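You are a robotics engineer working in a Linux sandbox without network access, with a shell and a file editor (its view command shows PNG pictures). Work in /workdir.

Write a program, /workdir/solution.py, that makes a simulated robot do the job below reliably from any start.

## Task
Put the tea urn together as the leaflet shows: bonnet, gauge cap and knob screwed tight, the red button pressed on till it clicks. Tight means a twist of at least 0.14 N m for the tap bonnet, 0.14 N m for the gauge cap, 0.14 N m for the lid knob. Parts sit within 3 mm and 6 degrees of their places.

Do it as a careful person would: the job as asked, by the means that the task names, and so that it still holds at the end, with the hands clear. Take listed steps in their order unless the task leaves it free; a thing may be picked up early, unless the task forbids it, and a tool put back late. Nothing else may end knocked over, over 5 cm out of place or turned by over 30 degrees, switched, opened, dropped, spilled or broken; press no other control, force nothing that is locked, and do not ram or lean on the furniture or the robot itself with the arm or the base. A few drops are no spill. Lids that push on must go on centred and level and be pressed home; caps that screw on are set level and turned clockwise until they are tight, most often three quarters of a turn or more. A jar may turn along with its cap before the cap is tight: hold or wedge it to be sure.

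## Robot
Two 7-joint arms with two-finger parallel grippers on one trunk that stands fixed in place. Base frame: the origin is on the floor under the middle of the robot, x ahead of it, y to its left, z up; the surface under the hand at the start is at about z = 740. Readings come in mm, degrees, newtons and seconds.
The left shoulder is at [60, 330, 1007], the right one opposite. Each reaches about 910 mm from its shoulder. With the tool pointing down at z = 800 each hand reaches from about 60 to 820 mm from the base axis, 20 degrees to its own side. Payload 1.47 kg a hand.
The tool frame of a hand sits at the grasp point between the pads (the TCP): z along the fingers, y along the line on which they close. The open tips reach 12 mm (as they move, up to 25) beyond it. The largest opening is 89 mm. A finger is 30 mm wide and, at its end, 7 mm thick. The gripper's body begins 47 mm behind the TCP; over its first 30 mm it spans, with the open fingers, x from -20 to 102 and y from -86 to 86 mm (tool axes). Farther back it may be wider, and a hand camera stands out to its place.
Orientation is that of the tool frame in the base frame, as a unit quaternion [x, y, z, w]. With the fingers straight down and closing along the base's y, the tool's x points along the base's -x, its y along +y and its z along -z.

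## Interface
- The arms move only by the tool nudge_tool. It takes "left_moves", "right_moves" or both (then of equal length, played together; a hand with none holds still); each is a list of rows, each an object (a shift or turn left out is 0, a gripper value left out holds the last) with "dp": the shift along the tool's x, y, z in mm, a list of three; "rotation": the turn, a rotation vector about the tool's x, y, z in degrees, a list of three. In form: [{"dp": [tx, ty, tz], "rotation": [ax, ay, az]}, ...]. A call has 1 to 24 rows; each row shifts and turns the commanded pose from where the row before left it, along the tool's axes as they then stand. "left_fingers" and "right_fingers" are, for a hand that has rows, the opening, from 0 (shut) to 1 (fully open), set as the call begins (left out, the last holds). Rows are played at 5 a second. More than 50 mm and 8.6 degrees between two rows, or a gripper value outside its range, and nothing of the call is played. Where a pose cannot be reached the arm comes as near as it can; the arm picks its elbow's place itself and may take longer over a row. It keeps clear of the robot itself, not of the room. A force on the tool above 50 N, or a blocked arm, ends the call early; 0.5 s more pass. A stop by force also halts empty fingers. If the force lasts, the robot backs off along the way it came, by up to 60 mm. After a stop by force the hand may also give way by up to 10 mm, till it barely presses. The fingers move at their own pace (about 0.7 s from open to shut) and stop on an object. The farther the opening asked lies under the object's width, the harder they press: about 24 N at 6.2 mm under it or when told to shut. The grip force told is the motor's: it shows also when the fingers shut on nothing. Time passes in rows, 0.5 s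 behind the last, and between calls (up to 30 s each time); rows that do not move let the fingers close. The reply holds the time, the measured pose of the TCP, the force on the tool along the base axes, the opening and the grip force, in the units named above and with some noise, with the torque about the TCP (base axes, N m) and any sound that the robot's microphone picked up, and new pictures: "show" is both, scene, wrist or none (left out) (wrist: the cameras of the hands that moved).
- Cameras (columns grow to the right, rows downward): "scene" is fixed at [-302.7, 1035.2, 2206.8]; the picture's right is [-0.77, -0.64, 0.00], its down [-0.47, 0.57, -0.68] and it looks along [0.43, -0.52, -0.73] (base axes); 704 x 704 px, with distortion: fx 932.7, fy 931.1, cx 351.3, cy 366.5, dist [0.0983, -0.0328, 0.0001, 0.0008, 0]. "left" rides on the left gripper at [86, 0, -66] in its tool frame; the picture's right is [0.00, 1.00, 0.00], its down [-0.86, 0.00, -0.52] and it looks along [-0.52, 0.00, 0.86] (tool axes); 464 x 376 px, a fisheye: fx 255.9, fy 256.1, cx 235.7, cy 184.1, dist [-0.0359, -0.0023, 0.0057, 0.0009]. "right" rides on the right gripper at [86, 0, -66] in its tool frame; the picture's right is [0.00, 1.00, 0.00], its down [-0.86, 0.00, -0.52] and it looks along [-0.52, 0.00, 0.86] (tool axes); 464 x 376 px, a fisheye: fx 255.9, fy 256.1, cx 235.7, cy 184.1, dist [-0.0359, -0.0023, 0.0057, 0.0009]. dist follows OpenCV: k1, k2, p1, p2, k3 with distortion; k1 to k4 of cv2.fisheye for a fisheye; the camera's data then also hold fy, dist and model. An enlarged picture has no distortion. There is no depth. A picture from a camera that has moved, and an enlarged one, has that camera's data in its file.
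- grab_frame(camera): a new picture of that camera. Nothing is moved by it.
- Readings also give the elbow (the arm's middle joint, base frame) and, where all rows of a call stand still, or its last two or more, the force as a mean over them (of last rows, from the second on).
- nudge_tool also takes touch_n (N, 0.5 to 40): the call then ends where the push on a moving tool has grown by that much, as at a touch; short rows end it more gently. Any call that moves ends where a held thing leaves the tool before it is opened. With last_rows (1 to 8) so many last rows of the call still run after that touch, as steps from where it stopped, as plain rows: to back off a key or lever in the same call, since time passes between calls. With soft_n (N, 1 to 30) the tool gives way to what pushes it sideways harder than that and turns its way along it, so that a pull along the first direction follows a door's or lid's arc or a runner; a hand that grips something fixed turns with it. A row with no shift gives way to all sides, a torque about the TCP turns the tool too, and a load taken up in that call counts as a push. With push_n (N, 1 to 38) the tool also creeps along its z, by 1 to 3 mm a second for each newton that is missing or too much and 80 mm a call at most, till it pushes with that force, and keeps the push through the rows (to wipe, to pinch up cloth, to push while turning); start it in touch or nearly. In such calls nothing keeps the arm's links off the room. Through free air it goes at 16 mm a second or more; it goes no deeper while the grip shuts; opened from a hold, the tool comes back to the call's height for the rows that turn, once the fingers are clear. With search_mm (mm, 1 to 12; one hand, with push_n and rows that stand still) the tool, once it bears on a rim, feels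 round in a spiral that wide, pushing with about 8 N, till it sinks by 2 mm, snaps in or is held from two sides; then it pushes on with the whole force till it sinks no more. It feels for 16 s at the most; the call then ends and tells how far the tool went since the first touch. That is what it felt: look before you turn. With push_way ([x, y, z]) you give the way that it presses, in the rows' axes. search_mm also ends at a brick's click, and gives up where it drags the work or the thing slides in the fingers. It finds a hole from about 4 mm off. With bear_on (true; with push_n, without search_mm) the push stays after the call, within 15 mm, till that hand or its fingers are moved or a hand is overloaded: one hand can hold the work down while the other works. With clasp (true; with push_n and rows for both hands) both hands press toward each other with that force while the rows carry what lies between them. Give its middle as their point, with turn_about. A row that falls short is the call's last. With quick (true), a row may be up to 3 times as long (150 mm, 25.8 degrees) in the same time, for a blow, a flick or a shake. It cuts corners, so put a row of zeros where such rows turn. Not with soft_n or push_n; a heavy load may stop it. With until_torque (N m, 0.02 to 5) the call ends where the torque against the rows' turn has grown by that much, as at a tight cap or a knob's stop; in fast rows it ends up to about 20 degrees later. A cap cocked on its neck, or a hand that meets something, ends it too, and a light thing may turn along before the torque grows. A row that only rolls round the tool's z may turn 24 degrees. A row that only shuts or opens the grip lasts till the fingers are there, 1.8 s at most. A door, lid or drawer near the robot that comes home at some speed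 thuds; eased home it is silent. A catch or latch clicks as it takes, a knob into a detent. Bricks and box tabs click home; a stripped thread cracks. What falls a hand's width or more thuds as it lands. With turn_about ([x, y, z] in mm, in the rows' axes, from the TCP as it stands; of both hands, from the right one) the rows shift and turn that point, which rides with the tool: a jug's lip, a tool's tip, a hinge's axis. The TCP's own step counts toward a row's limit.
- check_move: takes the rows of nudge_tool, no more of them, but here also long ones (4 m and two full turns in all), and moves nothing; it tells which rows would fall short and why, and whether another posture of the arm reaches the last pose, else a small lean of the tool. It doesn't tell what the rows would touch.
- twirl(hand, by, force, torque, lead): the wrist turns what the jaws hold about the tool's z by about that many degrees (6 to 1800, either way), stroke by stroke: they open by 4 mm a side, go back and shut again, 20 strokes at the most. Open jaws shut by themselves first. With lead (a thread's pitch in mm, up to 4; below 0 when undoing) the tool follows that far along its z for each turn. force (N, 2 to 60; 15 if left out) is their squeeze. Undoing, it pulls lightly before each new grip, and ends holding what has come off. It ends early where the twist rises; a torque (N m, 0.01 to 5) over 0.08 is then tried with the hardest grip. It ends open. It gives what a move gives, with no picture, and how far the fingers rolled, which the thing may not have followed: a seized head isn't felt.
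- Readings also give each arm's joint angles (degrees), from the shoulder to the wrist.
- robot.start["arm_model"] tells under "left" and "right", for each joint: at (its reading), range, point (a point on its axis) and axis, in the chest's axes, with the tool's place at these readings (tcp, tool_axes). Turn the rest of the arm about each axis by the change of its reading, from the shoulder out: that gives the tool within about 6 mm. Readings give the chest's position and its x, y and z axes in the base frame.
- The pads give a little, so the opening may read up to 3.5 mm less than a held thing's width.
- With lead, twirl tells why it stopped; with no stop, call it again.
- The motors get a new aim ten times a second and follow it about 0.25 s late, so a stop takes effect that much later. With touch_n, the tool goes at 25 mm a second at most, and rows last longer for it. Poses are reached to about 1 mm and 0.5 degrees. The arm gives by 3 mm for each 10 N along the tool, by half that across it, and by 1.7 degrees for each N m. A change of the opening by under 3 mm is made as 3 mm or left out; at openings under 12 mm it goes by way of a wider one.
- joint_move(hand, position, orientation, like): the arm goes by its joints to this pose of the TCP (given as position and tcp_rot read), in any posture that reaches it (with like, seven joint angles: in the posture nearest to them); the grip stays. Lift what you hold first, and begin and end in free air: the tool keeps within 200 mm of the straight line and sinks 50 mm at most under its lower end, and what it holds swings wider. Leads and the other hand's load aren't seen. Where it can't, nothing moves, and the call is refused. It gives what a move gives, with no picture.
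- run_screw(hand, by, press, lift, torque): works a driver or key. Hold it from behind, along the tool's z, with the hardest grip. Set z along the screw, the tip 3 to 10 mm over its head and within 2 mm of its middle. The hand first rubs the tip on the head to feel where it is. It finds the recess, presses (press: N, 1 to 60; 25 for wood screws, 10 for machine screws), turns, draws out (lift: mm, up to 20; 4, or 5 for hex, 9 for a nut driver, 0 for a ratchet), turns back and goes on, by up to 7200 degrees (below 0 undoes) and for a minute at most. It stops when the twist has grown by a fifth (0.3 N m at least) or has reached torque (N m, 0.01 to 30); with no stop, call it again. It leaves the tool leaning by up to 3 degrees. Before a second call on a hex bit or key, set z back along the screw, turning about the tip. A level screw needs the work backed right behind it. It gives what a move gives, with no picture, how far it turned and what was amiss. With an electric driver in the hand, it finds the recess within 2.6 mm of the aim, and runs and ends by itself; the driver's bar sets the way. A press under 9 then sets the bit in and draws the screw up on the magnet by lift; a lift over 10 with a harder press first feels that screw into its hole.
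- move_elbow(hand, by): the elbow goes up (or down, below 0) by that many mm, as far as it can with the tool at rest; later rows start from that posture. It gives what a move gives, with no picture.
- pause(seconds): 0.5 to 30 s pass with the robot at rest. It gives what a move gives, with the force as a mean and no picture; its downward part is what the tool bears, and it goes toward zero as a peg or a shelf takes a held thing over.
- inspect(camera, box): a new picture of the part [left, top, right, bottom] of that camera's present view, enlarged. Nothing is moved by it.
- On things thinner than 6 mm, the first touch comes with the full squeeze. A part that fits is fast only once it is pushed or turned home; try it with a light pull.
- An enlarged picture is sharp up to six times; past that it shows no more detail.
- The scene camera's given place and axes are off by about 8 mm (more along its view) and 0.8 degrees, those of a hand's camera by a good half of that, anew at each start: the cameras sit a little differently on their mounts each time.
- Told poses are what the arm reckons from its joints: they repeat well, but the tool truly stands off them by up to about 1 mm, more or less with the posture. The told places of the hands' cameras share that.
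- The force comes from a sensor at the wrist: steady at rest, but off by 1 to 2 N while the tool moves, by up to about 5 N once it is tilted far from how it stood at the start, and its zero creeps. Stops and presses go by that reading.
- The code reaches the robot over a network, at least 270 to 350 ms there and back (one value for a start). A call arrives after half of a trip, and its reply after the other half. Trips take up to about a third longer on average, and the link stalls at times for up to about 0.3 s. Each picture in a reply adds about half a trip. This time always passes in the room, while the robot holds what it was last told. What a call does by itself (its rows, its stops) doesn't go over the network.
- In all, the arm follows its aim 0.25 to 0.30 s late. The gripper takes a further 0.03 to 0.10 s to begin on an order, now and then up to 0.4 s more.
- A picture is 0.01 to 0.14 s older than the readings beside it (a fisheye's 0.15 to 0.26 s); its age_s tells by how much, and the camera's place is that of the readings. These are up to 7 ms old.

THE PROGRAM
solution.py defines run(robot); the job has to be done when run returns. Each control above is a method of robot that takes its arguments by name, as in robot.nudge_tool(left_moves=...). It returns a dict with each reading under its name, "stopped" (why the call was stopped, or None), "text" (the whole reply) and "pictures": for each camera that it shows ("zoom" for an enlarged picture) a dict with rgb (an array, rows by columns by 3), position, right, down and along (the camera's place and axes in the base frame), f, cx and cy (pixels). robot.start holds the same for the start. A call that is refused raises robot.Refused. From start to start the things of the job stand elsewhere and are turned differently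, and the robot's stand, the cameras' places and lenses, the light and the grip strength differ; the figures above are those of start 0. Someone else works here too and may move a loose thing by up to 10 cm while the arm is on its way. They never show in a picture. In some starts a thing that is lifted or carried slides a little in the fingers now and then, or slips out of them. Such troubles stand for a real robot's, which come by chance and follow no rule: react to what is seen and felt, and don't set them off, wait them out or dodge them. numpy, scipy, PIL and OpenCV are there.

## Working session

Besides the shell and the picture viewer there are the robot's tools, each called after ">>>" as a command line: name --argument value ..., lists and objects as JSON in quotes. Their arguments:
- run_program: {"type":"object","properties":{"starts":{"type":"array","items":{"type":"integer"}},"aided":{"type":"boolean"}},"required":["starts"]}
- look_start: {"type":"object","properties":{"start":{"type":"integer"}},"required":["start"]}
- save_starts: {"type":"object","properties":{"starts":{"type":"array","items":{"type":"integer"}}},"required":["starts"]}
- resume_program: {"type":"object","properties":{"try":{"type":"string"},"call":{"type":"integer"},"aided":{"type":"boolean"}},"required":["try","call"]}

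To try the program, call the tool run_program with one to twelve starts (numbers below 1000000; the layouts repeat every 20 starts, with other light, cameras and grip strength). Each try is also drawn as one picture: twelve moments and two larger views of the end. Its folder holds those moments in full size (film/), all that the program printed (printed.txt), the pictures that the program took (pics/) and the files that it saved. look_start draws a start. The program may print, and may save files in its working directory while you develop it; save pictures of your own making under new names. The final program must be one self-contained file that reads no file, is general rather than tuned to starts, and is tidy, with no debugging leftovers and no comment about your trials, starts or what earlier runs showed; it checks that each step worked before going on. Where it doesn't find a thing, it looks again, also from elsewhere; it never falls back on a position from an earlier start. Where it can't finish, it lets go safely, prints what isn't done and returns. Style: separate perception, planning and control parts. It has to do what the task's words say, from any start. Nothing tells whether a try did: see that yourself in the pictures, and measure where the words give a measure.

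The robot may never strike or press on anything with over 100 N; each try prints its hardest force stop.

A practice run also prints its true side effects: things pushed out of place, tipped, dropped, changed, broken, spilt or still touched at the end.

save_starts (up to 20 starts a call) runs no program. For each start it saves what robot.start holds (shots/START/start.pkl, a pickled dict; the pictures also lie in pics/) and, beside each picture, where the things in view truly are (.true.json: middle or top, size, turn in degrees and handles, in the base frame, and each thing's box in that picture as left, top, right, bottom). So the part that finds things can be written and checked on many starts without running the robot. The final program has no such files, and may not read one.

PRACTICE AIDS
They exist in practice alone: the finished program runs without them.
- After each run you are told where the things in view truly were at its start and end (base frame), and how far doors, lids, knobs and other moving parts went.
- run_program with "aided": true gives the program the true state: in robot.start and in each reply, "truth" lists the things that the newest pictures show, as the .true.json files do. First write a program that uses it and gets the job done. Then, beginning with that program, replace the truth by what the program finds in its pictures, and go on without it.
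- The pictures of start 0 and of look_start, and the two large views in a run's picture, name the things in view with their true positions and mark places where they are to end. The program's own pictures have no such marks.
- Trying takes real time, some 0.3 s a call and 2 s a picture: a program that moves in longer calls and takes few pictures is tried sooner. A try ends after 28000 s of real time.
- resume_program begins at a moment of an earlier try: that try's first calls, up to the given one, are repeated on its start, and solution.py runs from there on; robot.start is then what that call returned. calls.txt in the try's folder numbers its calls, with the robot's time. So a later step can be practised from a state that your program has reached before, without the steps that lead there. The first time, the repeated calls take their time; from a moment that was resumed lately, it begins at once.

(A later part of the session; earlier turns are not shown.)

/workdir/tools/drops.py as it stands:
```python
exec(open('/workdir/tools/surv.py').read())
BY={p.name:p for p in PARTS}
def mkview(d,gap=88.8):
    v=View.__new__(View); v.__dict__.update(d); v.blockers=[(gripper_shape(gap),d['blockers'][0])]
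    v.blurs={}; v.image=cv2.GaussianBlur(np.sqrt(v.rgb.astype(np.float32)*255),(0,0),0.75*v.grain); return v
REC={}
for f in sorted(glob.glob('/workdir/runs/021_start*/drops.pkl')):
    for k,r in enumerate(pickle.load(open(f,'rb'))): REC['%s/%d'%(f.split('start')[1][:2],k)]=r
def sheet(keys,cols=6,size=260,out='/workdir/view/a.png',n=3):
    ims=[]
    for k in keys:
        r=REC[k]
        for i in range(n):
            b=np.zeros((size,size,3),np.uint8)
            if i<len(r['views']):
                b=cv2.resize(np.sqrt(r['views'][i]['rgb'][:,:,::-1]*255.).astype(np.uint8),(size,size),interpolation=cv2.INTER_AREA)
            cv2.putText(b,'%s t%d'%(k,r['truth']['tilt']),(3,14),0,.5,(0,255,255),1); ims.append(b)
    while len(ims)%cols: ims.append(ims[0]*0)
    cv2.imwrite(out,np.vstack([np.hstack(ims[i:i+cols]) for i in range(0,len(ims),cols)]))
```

```bash
cd /workdir; cat tools/t_new5.py; sed -n 1,200p exp/dev.py; cat exp/f1.py; cat exp/d3.py
```

```text
exec(open('/workdir/tools/drops.py').read())
D=[pickle.load(open(f,'rb')) for f in sorted(glob.glob('/tmp/searches/*.pkl'))]
K=np.ones((5,5),np.uint8); F=lambda x:x.astype(np.float32)
def rank(c,places):
    part=BY[c['name']]; tol=14+0.25*part.shape.size
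    ds=[norm((p-np.array(c['truth']))[:2]) for p in places]
    return next(((i,d) for i,d in enumerate(ds) if d<tol),(9,min(ds,default=999)))
def gains(c,kc=1.,kb=2.):
    gone=c['f0']&~c['taken']
    cover=(F(c['c1'])-cv2.dilate(np.minimum(F(c['c0']),1-.55*c['f0']),K))*~c['taken']
    busy=cv2.GaussianBlur(F(c['b1'])-cv2.dilate(cv2.GaussianBlur(F(c['b0']),(0,0),1)*~gone,K),(0,0),2)*~c['hidden']
    return kc*cover,kb*busy
def patches(c,gain,low=.2,high=.4,prior=0):
    new=cv2.morphologyEx((gain>low).astype(np.uint8),cv2.MORPH_OPEN,np.ones((3,3),np.uint8))
    count,labels=cv2.connectedComponents(cv2.morphologyEx(new,cv2.MORPH_CLOSE,np.ones((11,11),np.uint8))); out=[]
    for n in range(1,count):
        m=labels==n
        if gain[m].max()>high:
            col,row=cv2.minAreaRect(cv2.findNonZero(m.astype(np.uint8)))[0]; p=np.array([c['x'][0]+col*1.5,c['y'][0]+row*1.5,740])
            if min(c['clutter'].distance(p[None]),c['brink'].distance(p[None])+10)>0:
                s=np.sum(gain[m]**4)
                if prior and c['lost']: s*=math.exp(-norm((p-c['lost'])[:2])/prior)
                out.append((s,p))
    return [p for s,p in sorted(out,key=lambda t:-t[0])]
if __name__=='__main__':
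    from collections import Counter
    M={'old':lambda c:c['old'],'busy':lambda c:patches(c,gains(c)[1]),'max':lambda c:patches(c,np.maximum(*gains(c))),'max+p':lambda c:patches(c,np.maximum(*gains(c)),prior=100),'busy+p':lambda c:patches(c,gains(c)[1],prior=100),'busy3+p':lambda c:patches(c,gains(c,kb=3)[1],prior=100)}
    R={k:[rank(c,m(c)) for c in D] for k,m in M.items()}
    for k,r in R.items(): print(k,sorted(Counter(a for a,_ in r).items()),'mean d %.1f'%np.mean([d for a,d in r if a<9]))
    for i,c in enumerate(D):
        if max(R[k][i][0] for k in ('max+p','busy+p'))>0 or R['old'][i][0]>1: print(i,c['d'][-11:],c['name'],np.round(c['truth']),' '.join('%d/%.0f'%R[k][i] for k in R),'lost %.0f'%norm((np.array(c['truth'])-c['lost'])[:2]) if c['lost'] else '')


# ---------------- development wrapper (never part of the final file) ----------------
import pickle, base64, time, os, traceback
np.set_printoptions(precision=2, suppress=True, linewidth=170)
LOG = open('log.txt', 'w')
def log(*a): print(*a, file=LOG, flush=True)
class Tracer:
    def __init__(s, robot, start=None, n=0):
        s.robot, s.Refused, s.n, s.truth, s.clock = robot, robot.Refused, n, {}, 0
        s.start = dict(robot.start)
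        if start:
            for k in ('arm_model', 'pictures'): s.start[k] = start[k]
            s.first = start
        else: s.first = robot.start
        s.note(robot.start)
    def note(s, r):
        t = r.get('truth') or []
        for x in (t['things'] if isinstance(t, dict) else t): s.truth[x['name']] = dict(x, n=s.n)
    def __getattr__(s, name):
        def f(**k):
            s.n += 1
            if getattr(s, 'clock', 0) > DEADLINE[0]: DEADLINE[0] = 1e9; raise RuntimeError('clock')
            try: r = getattr(s.robot, name)(**k)
            except s.robot.Refused as e:
                log('#%d' % s.n, name, 'REFUSED', e); raise
            s.note(r); s.clock = r.get('clock', getattr(s, 'clock', 0))
            side = k.get('hand') or k.get('camera') or ('left' if 'left_moves' in k else 'right' if 'right_moves' in k else getattr(s, 'side', 'left'))
            s.side = side if side != 'scene' else s.side
            if name in ('inspect', 'grab_frame', 'check_move'): log('#%d' % s.n, name, side, r['text'][:300] if name == 'check_move' else '')
            else:
                g = lambda q: np.array(r[side + '_' + q])
                o = {a: (np.round(b, 2).tolist() if not isinstance(b, (str, bool)) else b) for a, b in k.items() if not a.endswith('_moves') and a not in ('position', 'orientation', 'like', 'hand')}
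                snd = [x for x in r['text'].replace('\n', ' ').split('. ') if any(w in x.lower() for w in ('sound', 'click', 'thud', 'crack', 'microphone', 'felt', 'short'))]
                R = Rotation.from_quat(g('tcp_rot')).as_matrix()
                log('#%d %.0fs' % (s.n, r['clock']), name[:5], side[0], len(k.get(side + '_moves', [])), o or '', 'p', g('position'), 'yaw %.1f' % wrap(yaw_of(R) + 180), 'f', g('contact_force'), 'm', g('moment'), 'gap', g('finger_gap'), g('finger_force'), ('STOP ' + str(r['stopped'])[8:].replace('the commanded pose now lies on the row', '').replace('the force on the tool changed by as much as was asked', 'touch')[:90]) if r['stopped'] else '')
                odd = [x for x in r['text'].split('\n') if not x.startswith(('left', 'right', 'chest', 'clock', 'stopped', 'stops so far'))]
                if odd: log('    TEXT', odd)
            return r
        return f
TR = [None]; DEADLINE = [1900]
def draw(view, shape, pose, tag):
    k = 1.5; im = cv2.resize(np.sqrt(view.rgb[:, :, ::-1] * 255.).astype(np.uint8), None, fx=k, fy=k)
    for u in view.project(apply(pose, view.edge_points(shape, pose)[:, :3])): cv2.circle(im, tuple((((u + .5) * k - .5) * 16).astype(int)), 14, (0, 0, 255), -1, 16, 4)
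    cv2.imwrite('fit_%03d_%s.jpg' % (TR[0].n, tag), im)
_refine = refine; _count = [0]
def refine(views, shape, pose, spread, *a, **k):
    out, sup = _refine(views, shape, pose, spread, *a, **k); d = inverse(pose) @ out; _count[0] += 1
    log('   fit', _count[0], 'at', place_of(out), 'd', place_of(d), rotation_of(d), 'sup %.2f' % sup)
    if len(views) <= 2:
        draw(views[0], shape, out, str(_count[0]))
        pickle.dump(([dict(v.__dict__, image=None, rgb=None, blockers=[p for _, p in v.blockers]) for v in views], pose, out, spread), open('fit_%03d_%d.pkl' % (TR[0].n, _count[0]), 'wb'))
    return out, sup
def snapshot(job, tag):
    named = lambda d: {p.name: v for p, v in d.items()}
    first = {'arm_model': TR[0].first['arm_model'], 'pictures': {k: dict(v, rgb=np.zeros((376, 464, 3), np.uint8)) for k, v in TR[0].first['pictures'].items() if k != 'scene'}}
    g = lambda q: q and (q.gaps[::4, ::4].clip(-120, 120).astype(np.int8), q.corner, 4 * q.step)
    st = dict(n=TR[0].n, start=first, urn=job.room.urn, loose=named(job.room.loose), fitted=[p.name for p in job.room.fitted], truth=TR[0].truth, side=job.hand.side,
              hands={k: (h.mount, h.camera) for k, h in job.hands.items()}, holder=job.room.holder, backdrop=job.backdrop and [(b[::2, ::2] * 20).round().astype(np.int8) for b in job.backdrop], clutter=g(job.room.clutter), brink=g(job.room.brink))
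    import zlib; open('state_%03d_%s.b64' % (TR[0].n, tag.replace(' ', '_')), 'wb').write(base64.b64encode(zlib.compress(pickle.dumps(st))))
    log('=== state', TR[0].n, tag, 'cpu %.0f' % time.process_time())
def restore(robot):
    import zlib; st = pickle.loads(zlib.decompress(base64.b64decode(STATE)))
    TR[0] = Tracer(robot, st['start'], st['n']); TR[0].truth = {**st['truth'], **TR[0].truth}
    job = Job(TR[0]); by = {p.name: p for p in PARTS}; room = job.room
    room.urn = st['urn']; room.loose = {by[k]: v for k, v in st['loose'].items()}; room.fitted = [by[k] for k in st['fitted']]
    room.clutter, room.brink = (st[k] and Ground(cv2.resize(st[k][0].astype(np.float32), None, fx=4, fy=4), st[k][1], st[k][2] / 4) for k in ('clutter', 'brink')); room.holder = st['holder']; job.backdrop = st['backdrop'] and [cv2.resize(b.astype(np.float32), None, fx=2, fy=2) / 20 for b in st['backdrop']]
    job.calibrated = set(job.hands) if room.urn is not None else set(); job.hand = job.hands[st['side']]
    for k, h in job.hands.items(): h.mount, h.camera = st['hands'][k]
    return job
CUR = [None]
def tlog(tag, part):
    t = TR[0].truth.get(part.name)
    if t: log('   TRUTH', tag, part.name, t['centre'], 'z', t.get('foot_top_z'), 'tilt', t.get('tilt'), 'yaw', t.get('yaw'), 'age', TR[0].n - t['n'])
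def wrap_method(cls, name, before=None, after=None):
    old = getattr(cls, name)
    def new(self, *a, **k):
        if before: before(self, *a, **k)
        try: return old(self, *a, **k)
        finally:
            if after: after(self, *a, **k)
    setattr(cls, name, new)
def _begin(job, part):
    CUR[0] = part
    if job.room.urn is not None: snapshot(job, part.name)
wrap_method(Job, 'work_on', before=_begin)
wrap_method(Job, 'survey', after=lambda job, d: snapshot(job, 'surveyed'))
wrap_method(Job, 'examine', after=lambda job, part, place: tlog('examined', part))
wrap_method(Job, 'locate', after=lambda job, part: tlog('look', part))
wrap_method(Job, 'check', after=lambda job, part, m: tlog('end', part))
wrap_method(Job, 'line_up', after=lambda job: (tlog('hover', CUR[0]), log('   held', apply(job.grip.pose, (0, 0, CUR[0].height / 2)), 'tilt %.1f' % tilt_of(job.grip.pose))))
def true_pose(part):
    t = TR[0].truth[part.name]; return shift(*t['centre'][:2], 740 + part.stands) @ turn(z=t['yaw'] + 90)
def peek(job, point, half=60, tag=''):
    c = TR[0].first['pictures'].get('scene') or SCENE
    if c is None: return
    X = np.array([(np.array(point) - c['position']) @ np.array(c[k]) for k in ('right', 'down', 'along')]); u = X[:2] / X[2]; u = u * (1 + c['dist'][0] * (u @ u)) * c['f'] + [c['cx'], c['cy']]
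    h = half * c['f'] / X[2]; u = np.clip(u, h, 704 - h)
    TR[0].inspect(camera='scene', box=[float(a) for a in (*(u - h), *(u + h))])

SCENE = None

def run(robot):
    if 'STATE' in globals(): job = restore(robot)
    else: TR[0] = Tracer(robot); job = Job(TR[0]); job.take_stock()
    try:
        for part in PARTS:
            if part not in job.room.fitted: job.work_on(part)
    except Exception as e:
        log(traceback.format_exc()); print('STOP', repr(e)[:100])
    try: job.finish()
    except Exception: log(traceback.format_exc())
    snapshot(job, 'end'); print('fitted', len(job.room.fitted))

LIMIT = 1050
def let_fall(job, part, h, rng):
    plan = job.approach(part, 0); job.pick(part, plan); hand, room, grip = job.hand, job.room, job.grip
    body = np.vstack([hand.body(), grip.load]); near = rng.random() < 0.35 and not part.stands; home = place_of(grip.pose)
    others = [pose for p, pose in room.loose.items()]
    for k in range(300):
        if near and k < 200: a = rng.uniform(100, 260); r = rng.uniform(115, 170); c = apply(room.urn, (r * math.cos(math.radians(a)), r * math.sin(math.radians(a)), 0))
        else: c = home + rng.normal(0, 50, 3)
        if room.brink.distance(c[None])[0] < 110 or room.clutter.distance(c[None])[0] < 70: continue
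        tool = shift(*c[:2], TABLE) @ attitude(rng.uniform(0, 360), rng.choice([-1, 1]) * (45 if not part.stands else 20) + 180 - tilt_of(hand.aim))
        low = apply(tool, grip.load); tool = shift(z=TABLE + h - low[:, 2].min()) @ tool
        tool = shift(*(c - apply(tool, grip.load).mean(axis=0))[:2]) @ tool
        if clearance(room.things() + room.stand, np.vstack([apply(shift(z=-d) @ tool, grip.load) for d in (0, h / 2, h - 15)]), 12.0) < 12: continue
        cost = pose_cost(hand.arm, room, [shift(z=r) @ tool for r in (0, 40, 80)], body, None, 15.0)
        if cost is not None and cost < SAFE and way_up(hand.arm, room, tool, body): break
    else: raise Impasse('nowhere')
    hand.carry(room, tool, grip.load)
    hand.set_fingers(min(FULL_OPENING, part.width + 30)); job.grip = None
    hand.rest(2); hand.rise_to(hand.aim[2, 3] + 70); hand.frame()
    if 'MOCK_DROP' in globals(): MOCK_DROP(part)
    t = TR[0].truth[part.name]; log('DROPPED', part.name, 'h %.0f' % h, t['centre'], 'tilt', t['tilt'], 'age', TR[0].n - t['n'], 'urn', apply(inverse(room.urn), t['centre'])); return t
def run(robot):
    TR[0] = Tracer(robot); job = Job(TR[0]); room = job.room
    rng = np.random.default_rng(int(abs(np.array(robot.start['left_position'])).sum() * 10 + abs(np.array(robot.start['right_position'])).sum() * 1000))
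    job.take_stock(); parts = [p for p in PARTS if len(p.tilts) > 1]; first = rng.random() < 0.4; out = []
    weights = np.array([0.3, 0.5, 2, 4, 3, 3, 4, 3, 0.7, 3.])
    for i in rng.choice(10, 10, False, weights / weights.sum()):
        part = parts[i]; CUR[0] = part
        if TR[0].clock > LIMIT: break
        if part not in room.loose: continue
        snapshot(job, part.name); notes = []
        try:
            for h in 35, 70:
                t = let_fall(job, part, h, rng)
                if t['centre'][2] < 735: raise Impasse('floor')
                if t['tilt'] > 15 and first: first = False; notes.append('S'); job.search(part)
                elif not job.look_for(part, [np.array([*(t['centre'][:2] + rng.uniform(-5, 5, 2)), TABLE])], np.array(t['centre'])): notes.append('unseen'); job.search(part)
                if t['tilt'] > 15: break
            bad = 0
            for k in range(6):
                try:
                    if bad == 2: break
                    if part not in room.loose: notes.append('search'); job.search(part)
                    notes.append('t%.0f' % tilt_of(room.loose[part]))
                    if is_upright(room.loose[part]) and (not part.stands): break
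                    plan = job.approach(part, 0); job.pick(part, plan)
                    if plan.final: job.fit(plan); notes.append('fitted'); break
                    job.set_down(plan.release @ inverse(plan.in_part))
                except Trouble as e:
                    log('TROUBLE', part.name, e); notes.append('(%s)' % str(e)[:30]); job.recover(); bad += 1
                    if 'no hand' in str(e): break
        except Exception as e:
            log(traceback.format_exc()); notes.append('FAIL ' + str(e)[:30])
            try: job.recover()
            except Exception: pass
        log('RESULT', part.name, *notes); out.append(part.name.split()[-1] + ' ' + ' '.join(notes))
    job.finish(); snapshot(job, 'end'); print('; '.join(out))
```

```bash
cd /workdir; cat tools/t_new3.py | head -60; cat tools/t_new4.py | head -40; cat tools/mock.py; cat tools/sub.py; cat tools/dev.sh; cat tools/final.py
```

```text
"""collects all recorded searches: /tmp/searches/*.pkl with the layers of first and later survey"""
exec(open('/workdir/tools/drops.py').read())
import zlib,base64,re,os,multiprocessing as mp
cv2.setNumThreads(1)
def ld(f): return pickle.loads(zlib.decompress(base64.b64decode(open(f).read())))
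def cases(d):
    L=open(d+'/log.txt').read().split('\n'); files=sorted([f for f in glob.glob(d+'/pics/*.json') if not os.path.basename(f).startswith('000') and '.true' not in f],key=lambda f:int(os.path.basename(f).split('_')[0]))
    k=0; frames=[]; first=None; out=[]; z=0; paused=False; p=None; lost=None; seq=[]
    for i,l in enumerate(L):
        m=re.match(r'#(\d+) (inspect|grab_frame)',l)
        if m:
            if m[2]=='grab_frame' and paused and abs(p[2]-1085)>3: frames.append(files[k])
            if m[2]=='inspect' or not paused: frames=[]
            k+=1; continue
        m=re.search(r"^#(\d+) \d+s (\w+) (\w) .*?p \[([^\]]*)\]",l)
        if m: paused=m[2]=='pause'; p=[float(x) for x in m[4].split()]
        if l.startswith(('TROUBLE','DROPPED')): lost=p
        if l.startswith('=== state') and 'surveyed' in l:
            st=glob.glob(d+'/state_%03d_surveyed.b64'%int(l.split()[2]))[0]
            if first is None: first=(st,frames)
            elif L[i+1].startswith('search'):
                name=re.match(r'search ([a-z ]+?) \[',L[i+1])[1]; tr=None
                for l2 in L[i+2:]:
                    m=re.search(r'TRUTH \w+ %s \[([^\]]*)\].*age (\d+)'%name,l2)
                    if m and int(m[2])<30: tr=[float(x) for x in m[1].split(',')]; break
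                    m=re.search(r'found %s \[([^\]]*)\].*sup (\S+)'%name,l2)
                    if m and float(m[2])>.86: tr=[float(x) for x in m[1].split()]; break
                    if l2.startswith(('plan','RESULT')): break
                if d.endswith('027_start73') and 'stem' in name: tr=[422,323,756]
                out.append(dict(d=d,first=first,now=(st,frames),name=name,truth=tr,lost=lost))
            frames=[]
    return out
def chart(st,frames):
    st=ld(st); V=[]; urn=st['urn']
    for f in frames:
        side='left' if 'left' in os.path.basename(f) else 'right'; v=loadview(f[:-5]); v.pose=v.told@st['hands'][side][0]; v.blockers+=[(BODY,urn)]+[(BY[n].shape,urn@shift(*BY[n].site)) for n in st['fitted']]; V.append(v)
    room=Room([],urn,st['holder'],{BY[k]:v for k,v in st['loose'].items()},[BY[k] for k in st['fitted']])
    g=lambda q:Ground(cv2.resize(q[0].astype(np.float32),None,fx=4,fy=4),q[1],q[2]/4); room.clutter,room.brink=g(st['clutter']),g(st['brink'])
    return Chart(V,(100,-760),(940,720),1.5),room
if __name__=='__main__':
    C=[c for d in sorted(glob.glob('/workdir/runs/02[2-9]_*')) if os.path.exists(d+'/log.txt') for c in cases(d)]
    print(len(C),sum(c['truth'] is not None for c in C),[ (len(c['first'][1]),len(c['now'][1])) for c in C if len(c['now'][1])!=14 or len(c['first'][1])!=14])
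    pickle.dump([c for c in C if c['truth'] and c['truth'][2]>735],open('/tmp/searches.pkl','wb'))
src=open('/workdir/tools/t_new3.py').read(); exec(src[:src.index("if __name__")])
def busy(C,h): return C.mean([np.linalg.norm(edge_field(v.image,4*v.noise),axis=2) for v in C.views],h)[...,0]
def work(ic):
    i,c=ic; A,ra=chart(c['first'][0],c['first'][1][-14:]); B,rb=chart(c['now'][0],c['now'][1][-14:]); part=BY[c['name']]
    guess=[place_of(rb.loose.pop(part))] if part in rb.loose else []
    bt,ot=([p for p in P if rb.is_open(p)] for P in B.newcomers(A.backdrop(ra.things()),rb.things(),rb.blockers()))
    h=lambda x:x.astype(np.float16)
    pickle.dump(dict(c,old=[*bt[:1],*guess,*ot[:1],*bt[1:3],*ot[1:2]],guess=guess,c0=h(A.cover(6)),c1=h(B.cover(6)),b0=h(busy(A,10)),b1=h(busy(B,10)),f0=A.footprints(ra.things(),6),taken=B.footprints(rb.things(),3),hidden=B.footprints(rb.blockers(),6),clutter=rb.clutter,brink=rb.brink,x=A.x,y=A.y,loose0={p.name:v for p,v in ra.loose.items()},loose1={p.name:v for p,v in rb.loose.items()}),open('/tmp/searches/%03d.pkl'%i,'wb'))
if __name__=='__main__':
    os.makedirs('/tmp/searches',exist_ok=True); C=pickle.load(open('/tmp/searches.pkl','rb'))
    with mp.Pool(2) as P: P.map(work,list(enumerate(C)))
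"""dry run of solution.py with a kinematic fake robot and stubbed perception: mock.py START..."""
import sys,os,time; sys.path.insert(0,'/workdir/tools')
from common import *
from scipy.spatial.transform import Rotation as Ro
def main(S):
    os.makedirs(f'/tmp/mock{S}',exist_ok=True); os.chdir(f'/tmp/mock{S}')
    for f in glob.glob('*'): os.remove(f)
    G={'__name__':'sol'}; exec(compile(open('/workdir/solution.py').read(),'/workdir/solution.py','exec'),G)
    shift,turn,Block,Ground,place_of=[G[k] for k in 'shift turn Block Ground place_of'.split()]
    T={}
    for c in ('scene','left','right'):
        for t in json.load(open(f'/workdir/shots/{S}/pics/000_{c}.true.json'))['things']: T[t['name']]=t
    urn=shift(*(np.array(T['tea urn']['centre'][:2])+[50,18]),740)
    X,Y=np.meshgrid(np.arange(100,1000,5.),np.arange(-800,800,5.)); P=np.dstack([X,Y,0*X+745])-place_of(urn)*(1,1,0)
    class Chart:
        def __init__(s,*a): pass
        def backdrop(s,things): return np.zeros((4,4)),np.zeros((4,4))
        def newcomers(s,*a): return [],[]
        def unknown(s,things): return (Ground(np.minimum(Block((195,400),(58,525),(0,1e4)).distance(P),Block((-150,250),(-1000,-560),(0,1e4)).distance(P)),(100,-800),5.),Ground(-Block((-265,420),(-1200,560),(-1e4,1e4)).distance(P),(100,-800),5.))
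    spare=iter([(330,-80),(330,80),(330,160)]); L={}
    for p in G['PARTS']:
        t=T.get(p.name); L[p]=shift(*t['centre'][:2],740+p.stands)@turn(z=t['yaw']+90) if t else shift(urn[0,3]+next(spare)[1]/4,urn[1,3]+150*(-1 if p.name[:2] in('ga','li','ur','se') else 1),740+p.stands)
    G.update(Chart=Chart,find_rim=lambda *a:urn,calibrate=lambda v,u:(np.eye(4),urn,.9),find_parts=lambda c,parts,*a:{p:L[p] for p in parts},refine=lambda v,sh,pose,*a,**k:(pose,.9))
    jobs=[]; init=G['Job'].__init__
    def new(s,*a): jobs.append(s); init(s,*a)
    G['Job'].__init__=new
    cur=[None]; wo=G['Job'].work_on
    def work(s,part): cur[0]=part; R.turned=0; return wo(s,part)
    ap=G["Job"].approach
    def appr(s,part,*a): cur[0]=part; return ap(s,part,*a)
    G["Job"].approach=appr
    WID=[0]; pk=G['Job'].pick
    def pick(s,part,plan): WID[0]=plan.width; return pk(s,part,plan)
    G['Job'].pick=pick
    sd=G['Job'].set_down
    def setd(s,pose):
        p=s.grip.part; t=G['tilt_of'](pose); L[p]=shift(*pose[:2,3],740)@turn(z=G['yaw_of'](pose)) if t<45 else shift(z=740-G['apply'](pose,p.skin)[:,2].min())@pose
        TR=G['TR'][0]; c=G['apply'](L[p],(0,0,p.height/2)); T[p.name]=dict(name=p.name,centre=list(c),tilt=t,yaw=0); return sd(s,pose)
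    G['Job'].set_down=setd
    def dropped(p):
        rng=np.random.default_rng(S); L[p]=shift(*L[p][:2,3],740)@turn(z=rng.uniform(0,360))@p.lying(p.tilts[1 if p.stands else rng.integers(1,len(p.tilts))]); G['TR'][0].truth[p.name]=dict(name=p.name,centre=list(G['apply'](L[p],(0,0,p.height/2))),tilt=90,yaw=0,n=0)
    G.update(find_lying=lambda v,p,pt:(L[p],.9),MOCK_DROP=dropped)
    G['Job'].work_on=work
    class Robot:
        class Refused(Exception): pass
        def __init__(s):
            s.start=pickle.load(open(f'/workdir/shots/{S}/start.pkl','rb'))
            s.start['truth']=list(T.values()); s.r=dict(s.start); s.P={}; s.C={}; s.t=0; s.n=0; s.turned=0
            s.arms={k:G['Arm'](s.start,k) for k in ('left','right')}
            for k in ('left','right'):
                P=shift(*s.r[k+'_position']); P[:3,:3]=Ro.from_quat(s.r[k+'_tcp_rot']).as_matrix(); s.P[k]=P
                s.C[k]=np.linalg.inv(P)@G['View'](s.start['pictures'][k],s.start['pictures'][k]['position'],np.eye(4)).told
        def reply(s,**k):
            s.n+=1
            for h,P in s.P.items(): s.r[h+'_position']=P[:3,3].round(1); s.r[h+'_tcp_rot']=Ro.from_matrix(P[:3,:3]).as_quat().round(3)
            return {**s.r,'clock':s.t,**k}
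        def nudge_tool(s,**k):
            part=cur[0]; grip=jobs[0].grip; out={}
            for h in s.P:
                rows=k.get(h+'_moves',[]); assert len(rows)<=24
                if h+'_fingers' in k: s.r[h+'_finger_gap']=k[h+'_fingers']*88.8 or WID[0]; s.r[h+'_finger_force']=0 if k[h+'_fingers'] else 28
                for r in rows:
                    q=3 if k.get("quick") else 1; assert np.linalg.norm(r["dp"])<=50*q and np.linalg.norm(r["rotation"])<=8.6*q,r
                    N=s.P[h]@G['nudge']([*r['dp'],*r['rotation']]); s.t+=.2
                    if grip and s.r[h+'_finger_force']:
                        q=N@grip.held; at=np.linalg.norm((q-jobs[0].room.site(part))[:2,3])<12
                        if at and part.thread: s.turned+=np.linalg.norm(r['rotation'])
                        floor=740+(part.rest-min(part.thread,max(0,s.turned-30)*part.lead/360)-part.drop if at else part.stands if G['is_upright'](q) and part.stands else -30)
                        if at and part.oblong and q[2,3]<floor+3 and q[0,3]>jobs[0].room.site(part)[0,3]+1:
                            s.P[h]=shift(x=jobs[0].room.site(part)[0,3]+1-q[0,3])@N; return s.reply(stopped='touch',text='')
                        if q[2,3]<floor:
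                            N=shift(z=floor-q[2,3])@N
                            if 'touch_n' in k: s.P[h]=N; return s.reply(stopped='touch',text='heard: snap' if k['touch_n']>10 else '')
                    s.P[h]=N
                if rows and s.arms[h].solve(s.P[h],0.) is None: print('UNREACHABLE',h,s.P[h][:3,3],part and part.name)
                if rows: s.r[h+'_moment']=[0,0,0.3*(s.r[h+'_finger_force']>0 and bool(part and part.thread) and s.turned>30+360*part.thread/part.lead)]
            s.t+=.9; return s.reply()
        def joint_move(s,hand,position,orientation,like):
            s.P[hand]=shift(*position); s.P[hand][:3,:3]=Ro.from_quat(orientation).as_matrix(); s.t+=4; return s.reply()
        def pause(s,seconds): return s.reply()
        def pic(s,c):
            if c=='scene': return s.start['pictures'][c]
            C=s.P[c]@s.C[c]; return dict(s.start['pictures'][c],rgb=np.full((376,464,3),90,np.uint8),position=C[:3,3],right=C[:3,0],down=C[:3,1],along=C[:3,2])
        def grab_frame(s,camera): return s.reply(pictures={camera:s.pic(camera)})
        def inspect(s,camera,box): return s.reply(pictures={'zoom':s.pic(camera)})
    R=Robot(); t0=time.process_time(); G['run'](R); print('mock',S,'done %.0f s, %d calls, cpu %.0f'%(R.t,R.n,time.process_time()-t0),flush=True)
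for S in sys.argv[1:]: main(int(S))
def sub(f,a,b):
    import glob
    f=glob.glob(f'/workdir/src/{f}*')[0] if not f.startswith('/') else f
    s=open(f).read(); assert s.count(a)==1,(f,a,s.count(a)); open(f,'w').write(s.replace(a,b))
def cut(f,a,b,new):
    """replace from marker a up to (not including) marker b"""
    import glob
    f=glob.glob(f'/workdir/src/{f}*')[0] if not f.startswith('/') else f
    s=open(f).read(); assert s.count(a)==1,(f,a,s.count(a)); i=s.index(a); j=len(s) if b is None else s.index(b,i+1); open(f,'w').write(s[:i]+new+s[j:])
#!/bin/bash
# dev.sh main.py [state.b64]
cd /workdir; cat src/[0-9]*.py exp/dev.py > solution.py
[ -n "$2" ] && echo "STATE='$(cat $2)'" >> solution.py
cat $1 >> solution.py; python3 -m py_compile solution.py; date
"""builds the final solution.py (no log lines, no dev wrapper)"""
import glob, re, py_compile, subprocess, time
text=''.join(open(f).read() for f in sorted(glob.glob('/workdir/src/[0-9]*.py')))
text=''.join(l for l in text.splitlines(True) if not l.lstrip().startswith('log('))
assert not re.search(r'(?<![.\w])log\(',text)
open('/workdir/solution.py','w').write(text); py_compile.compile('/workdir/solution.py',doraise=True)
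print(len(text.splitlines()),'lines, longest',max(map(len,text.splitlines())),time.strftime('%H:%M'))
```

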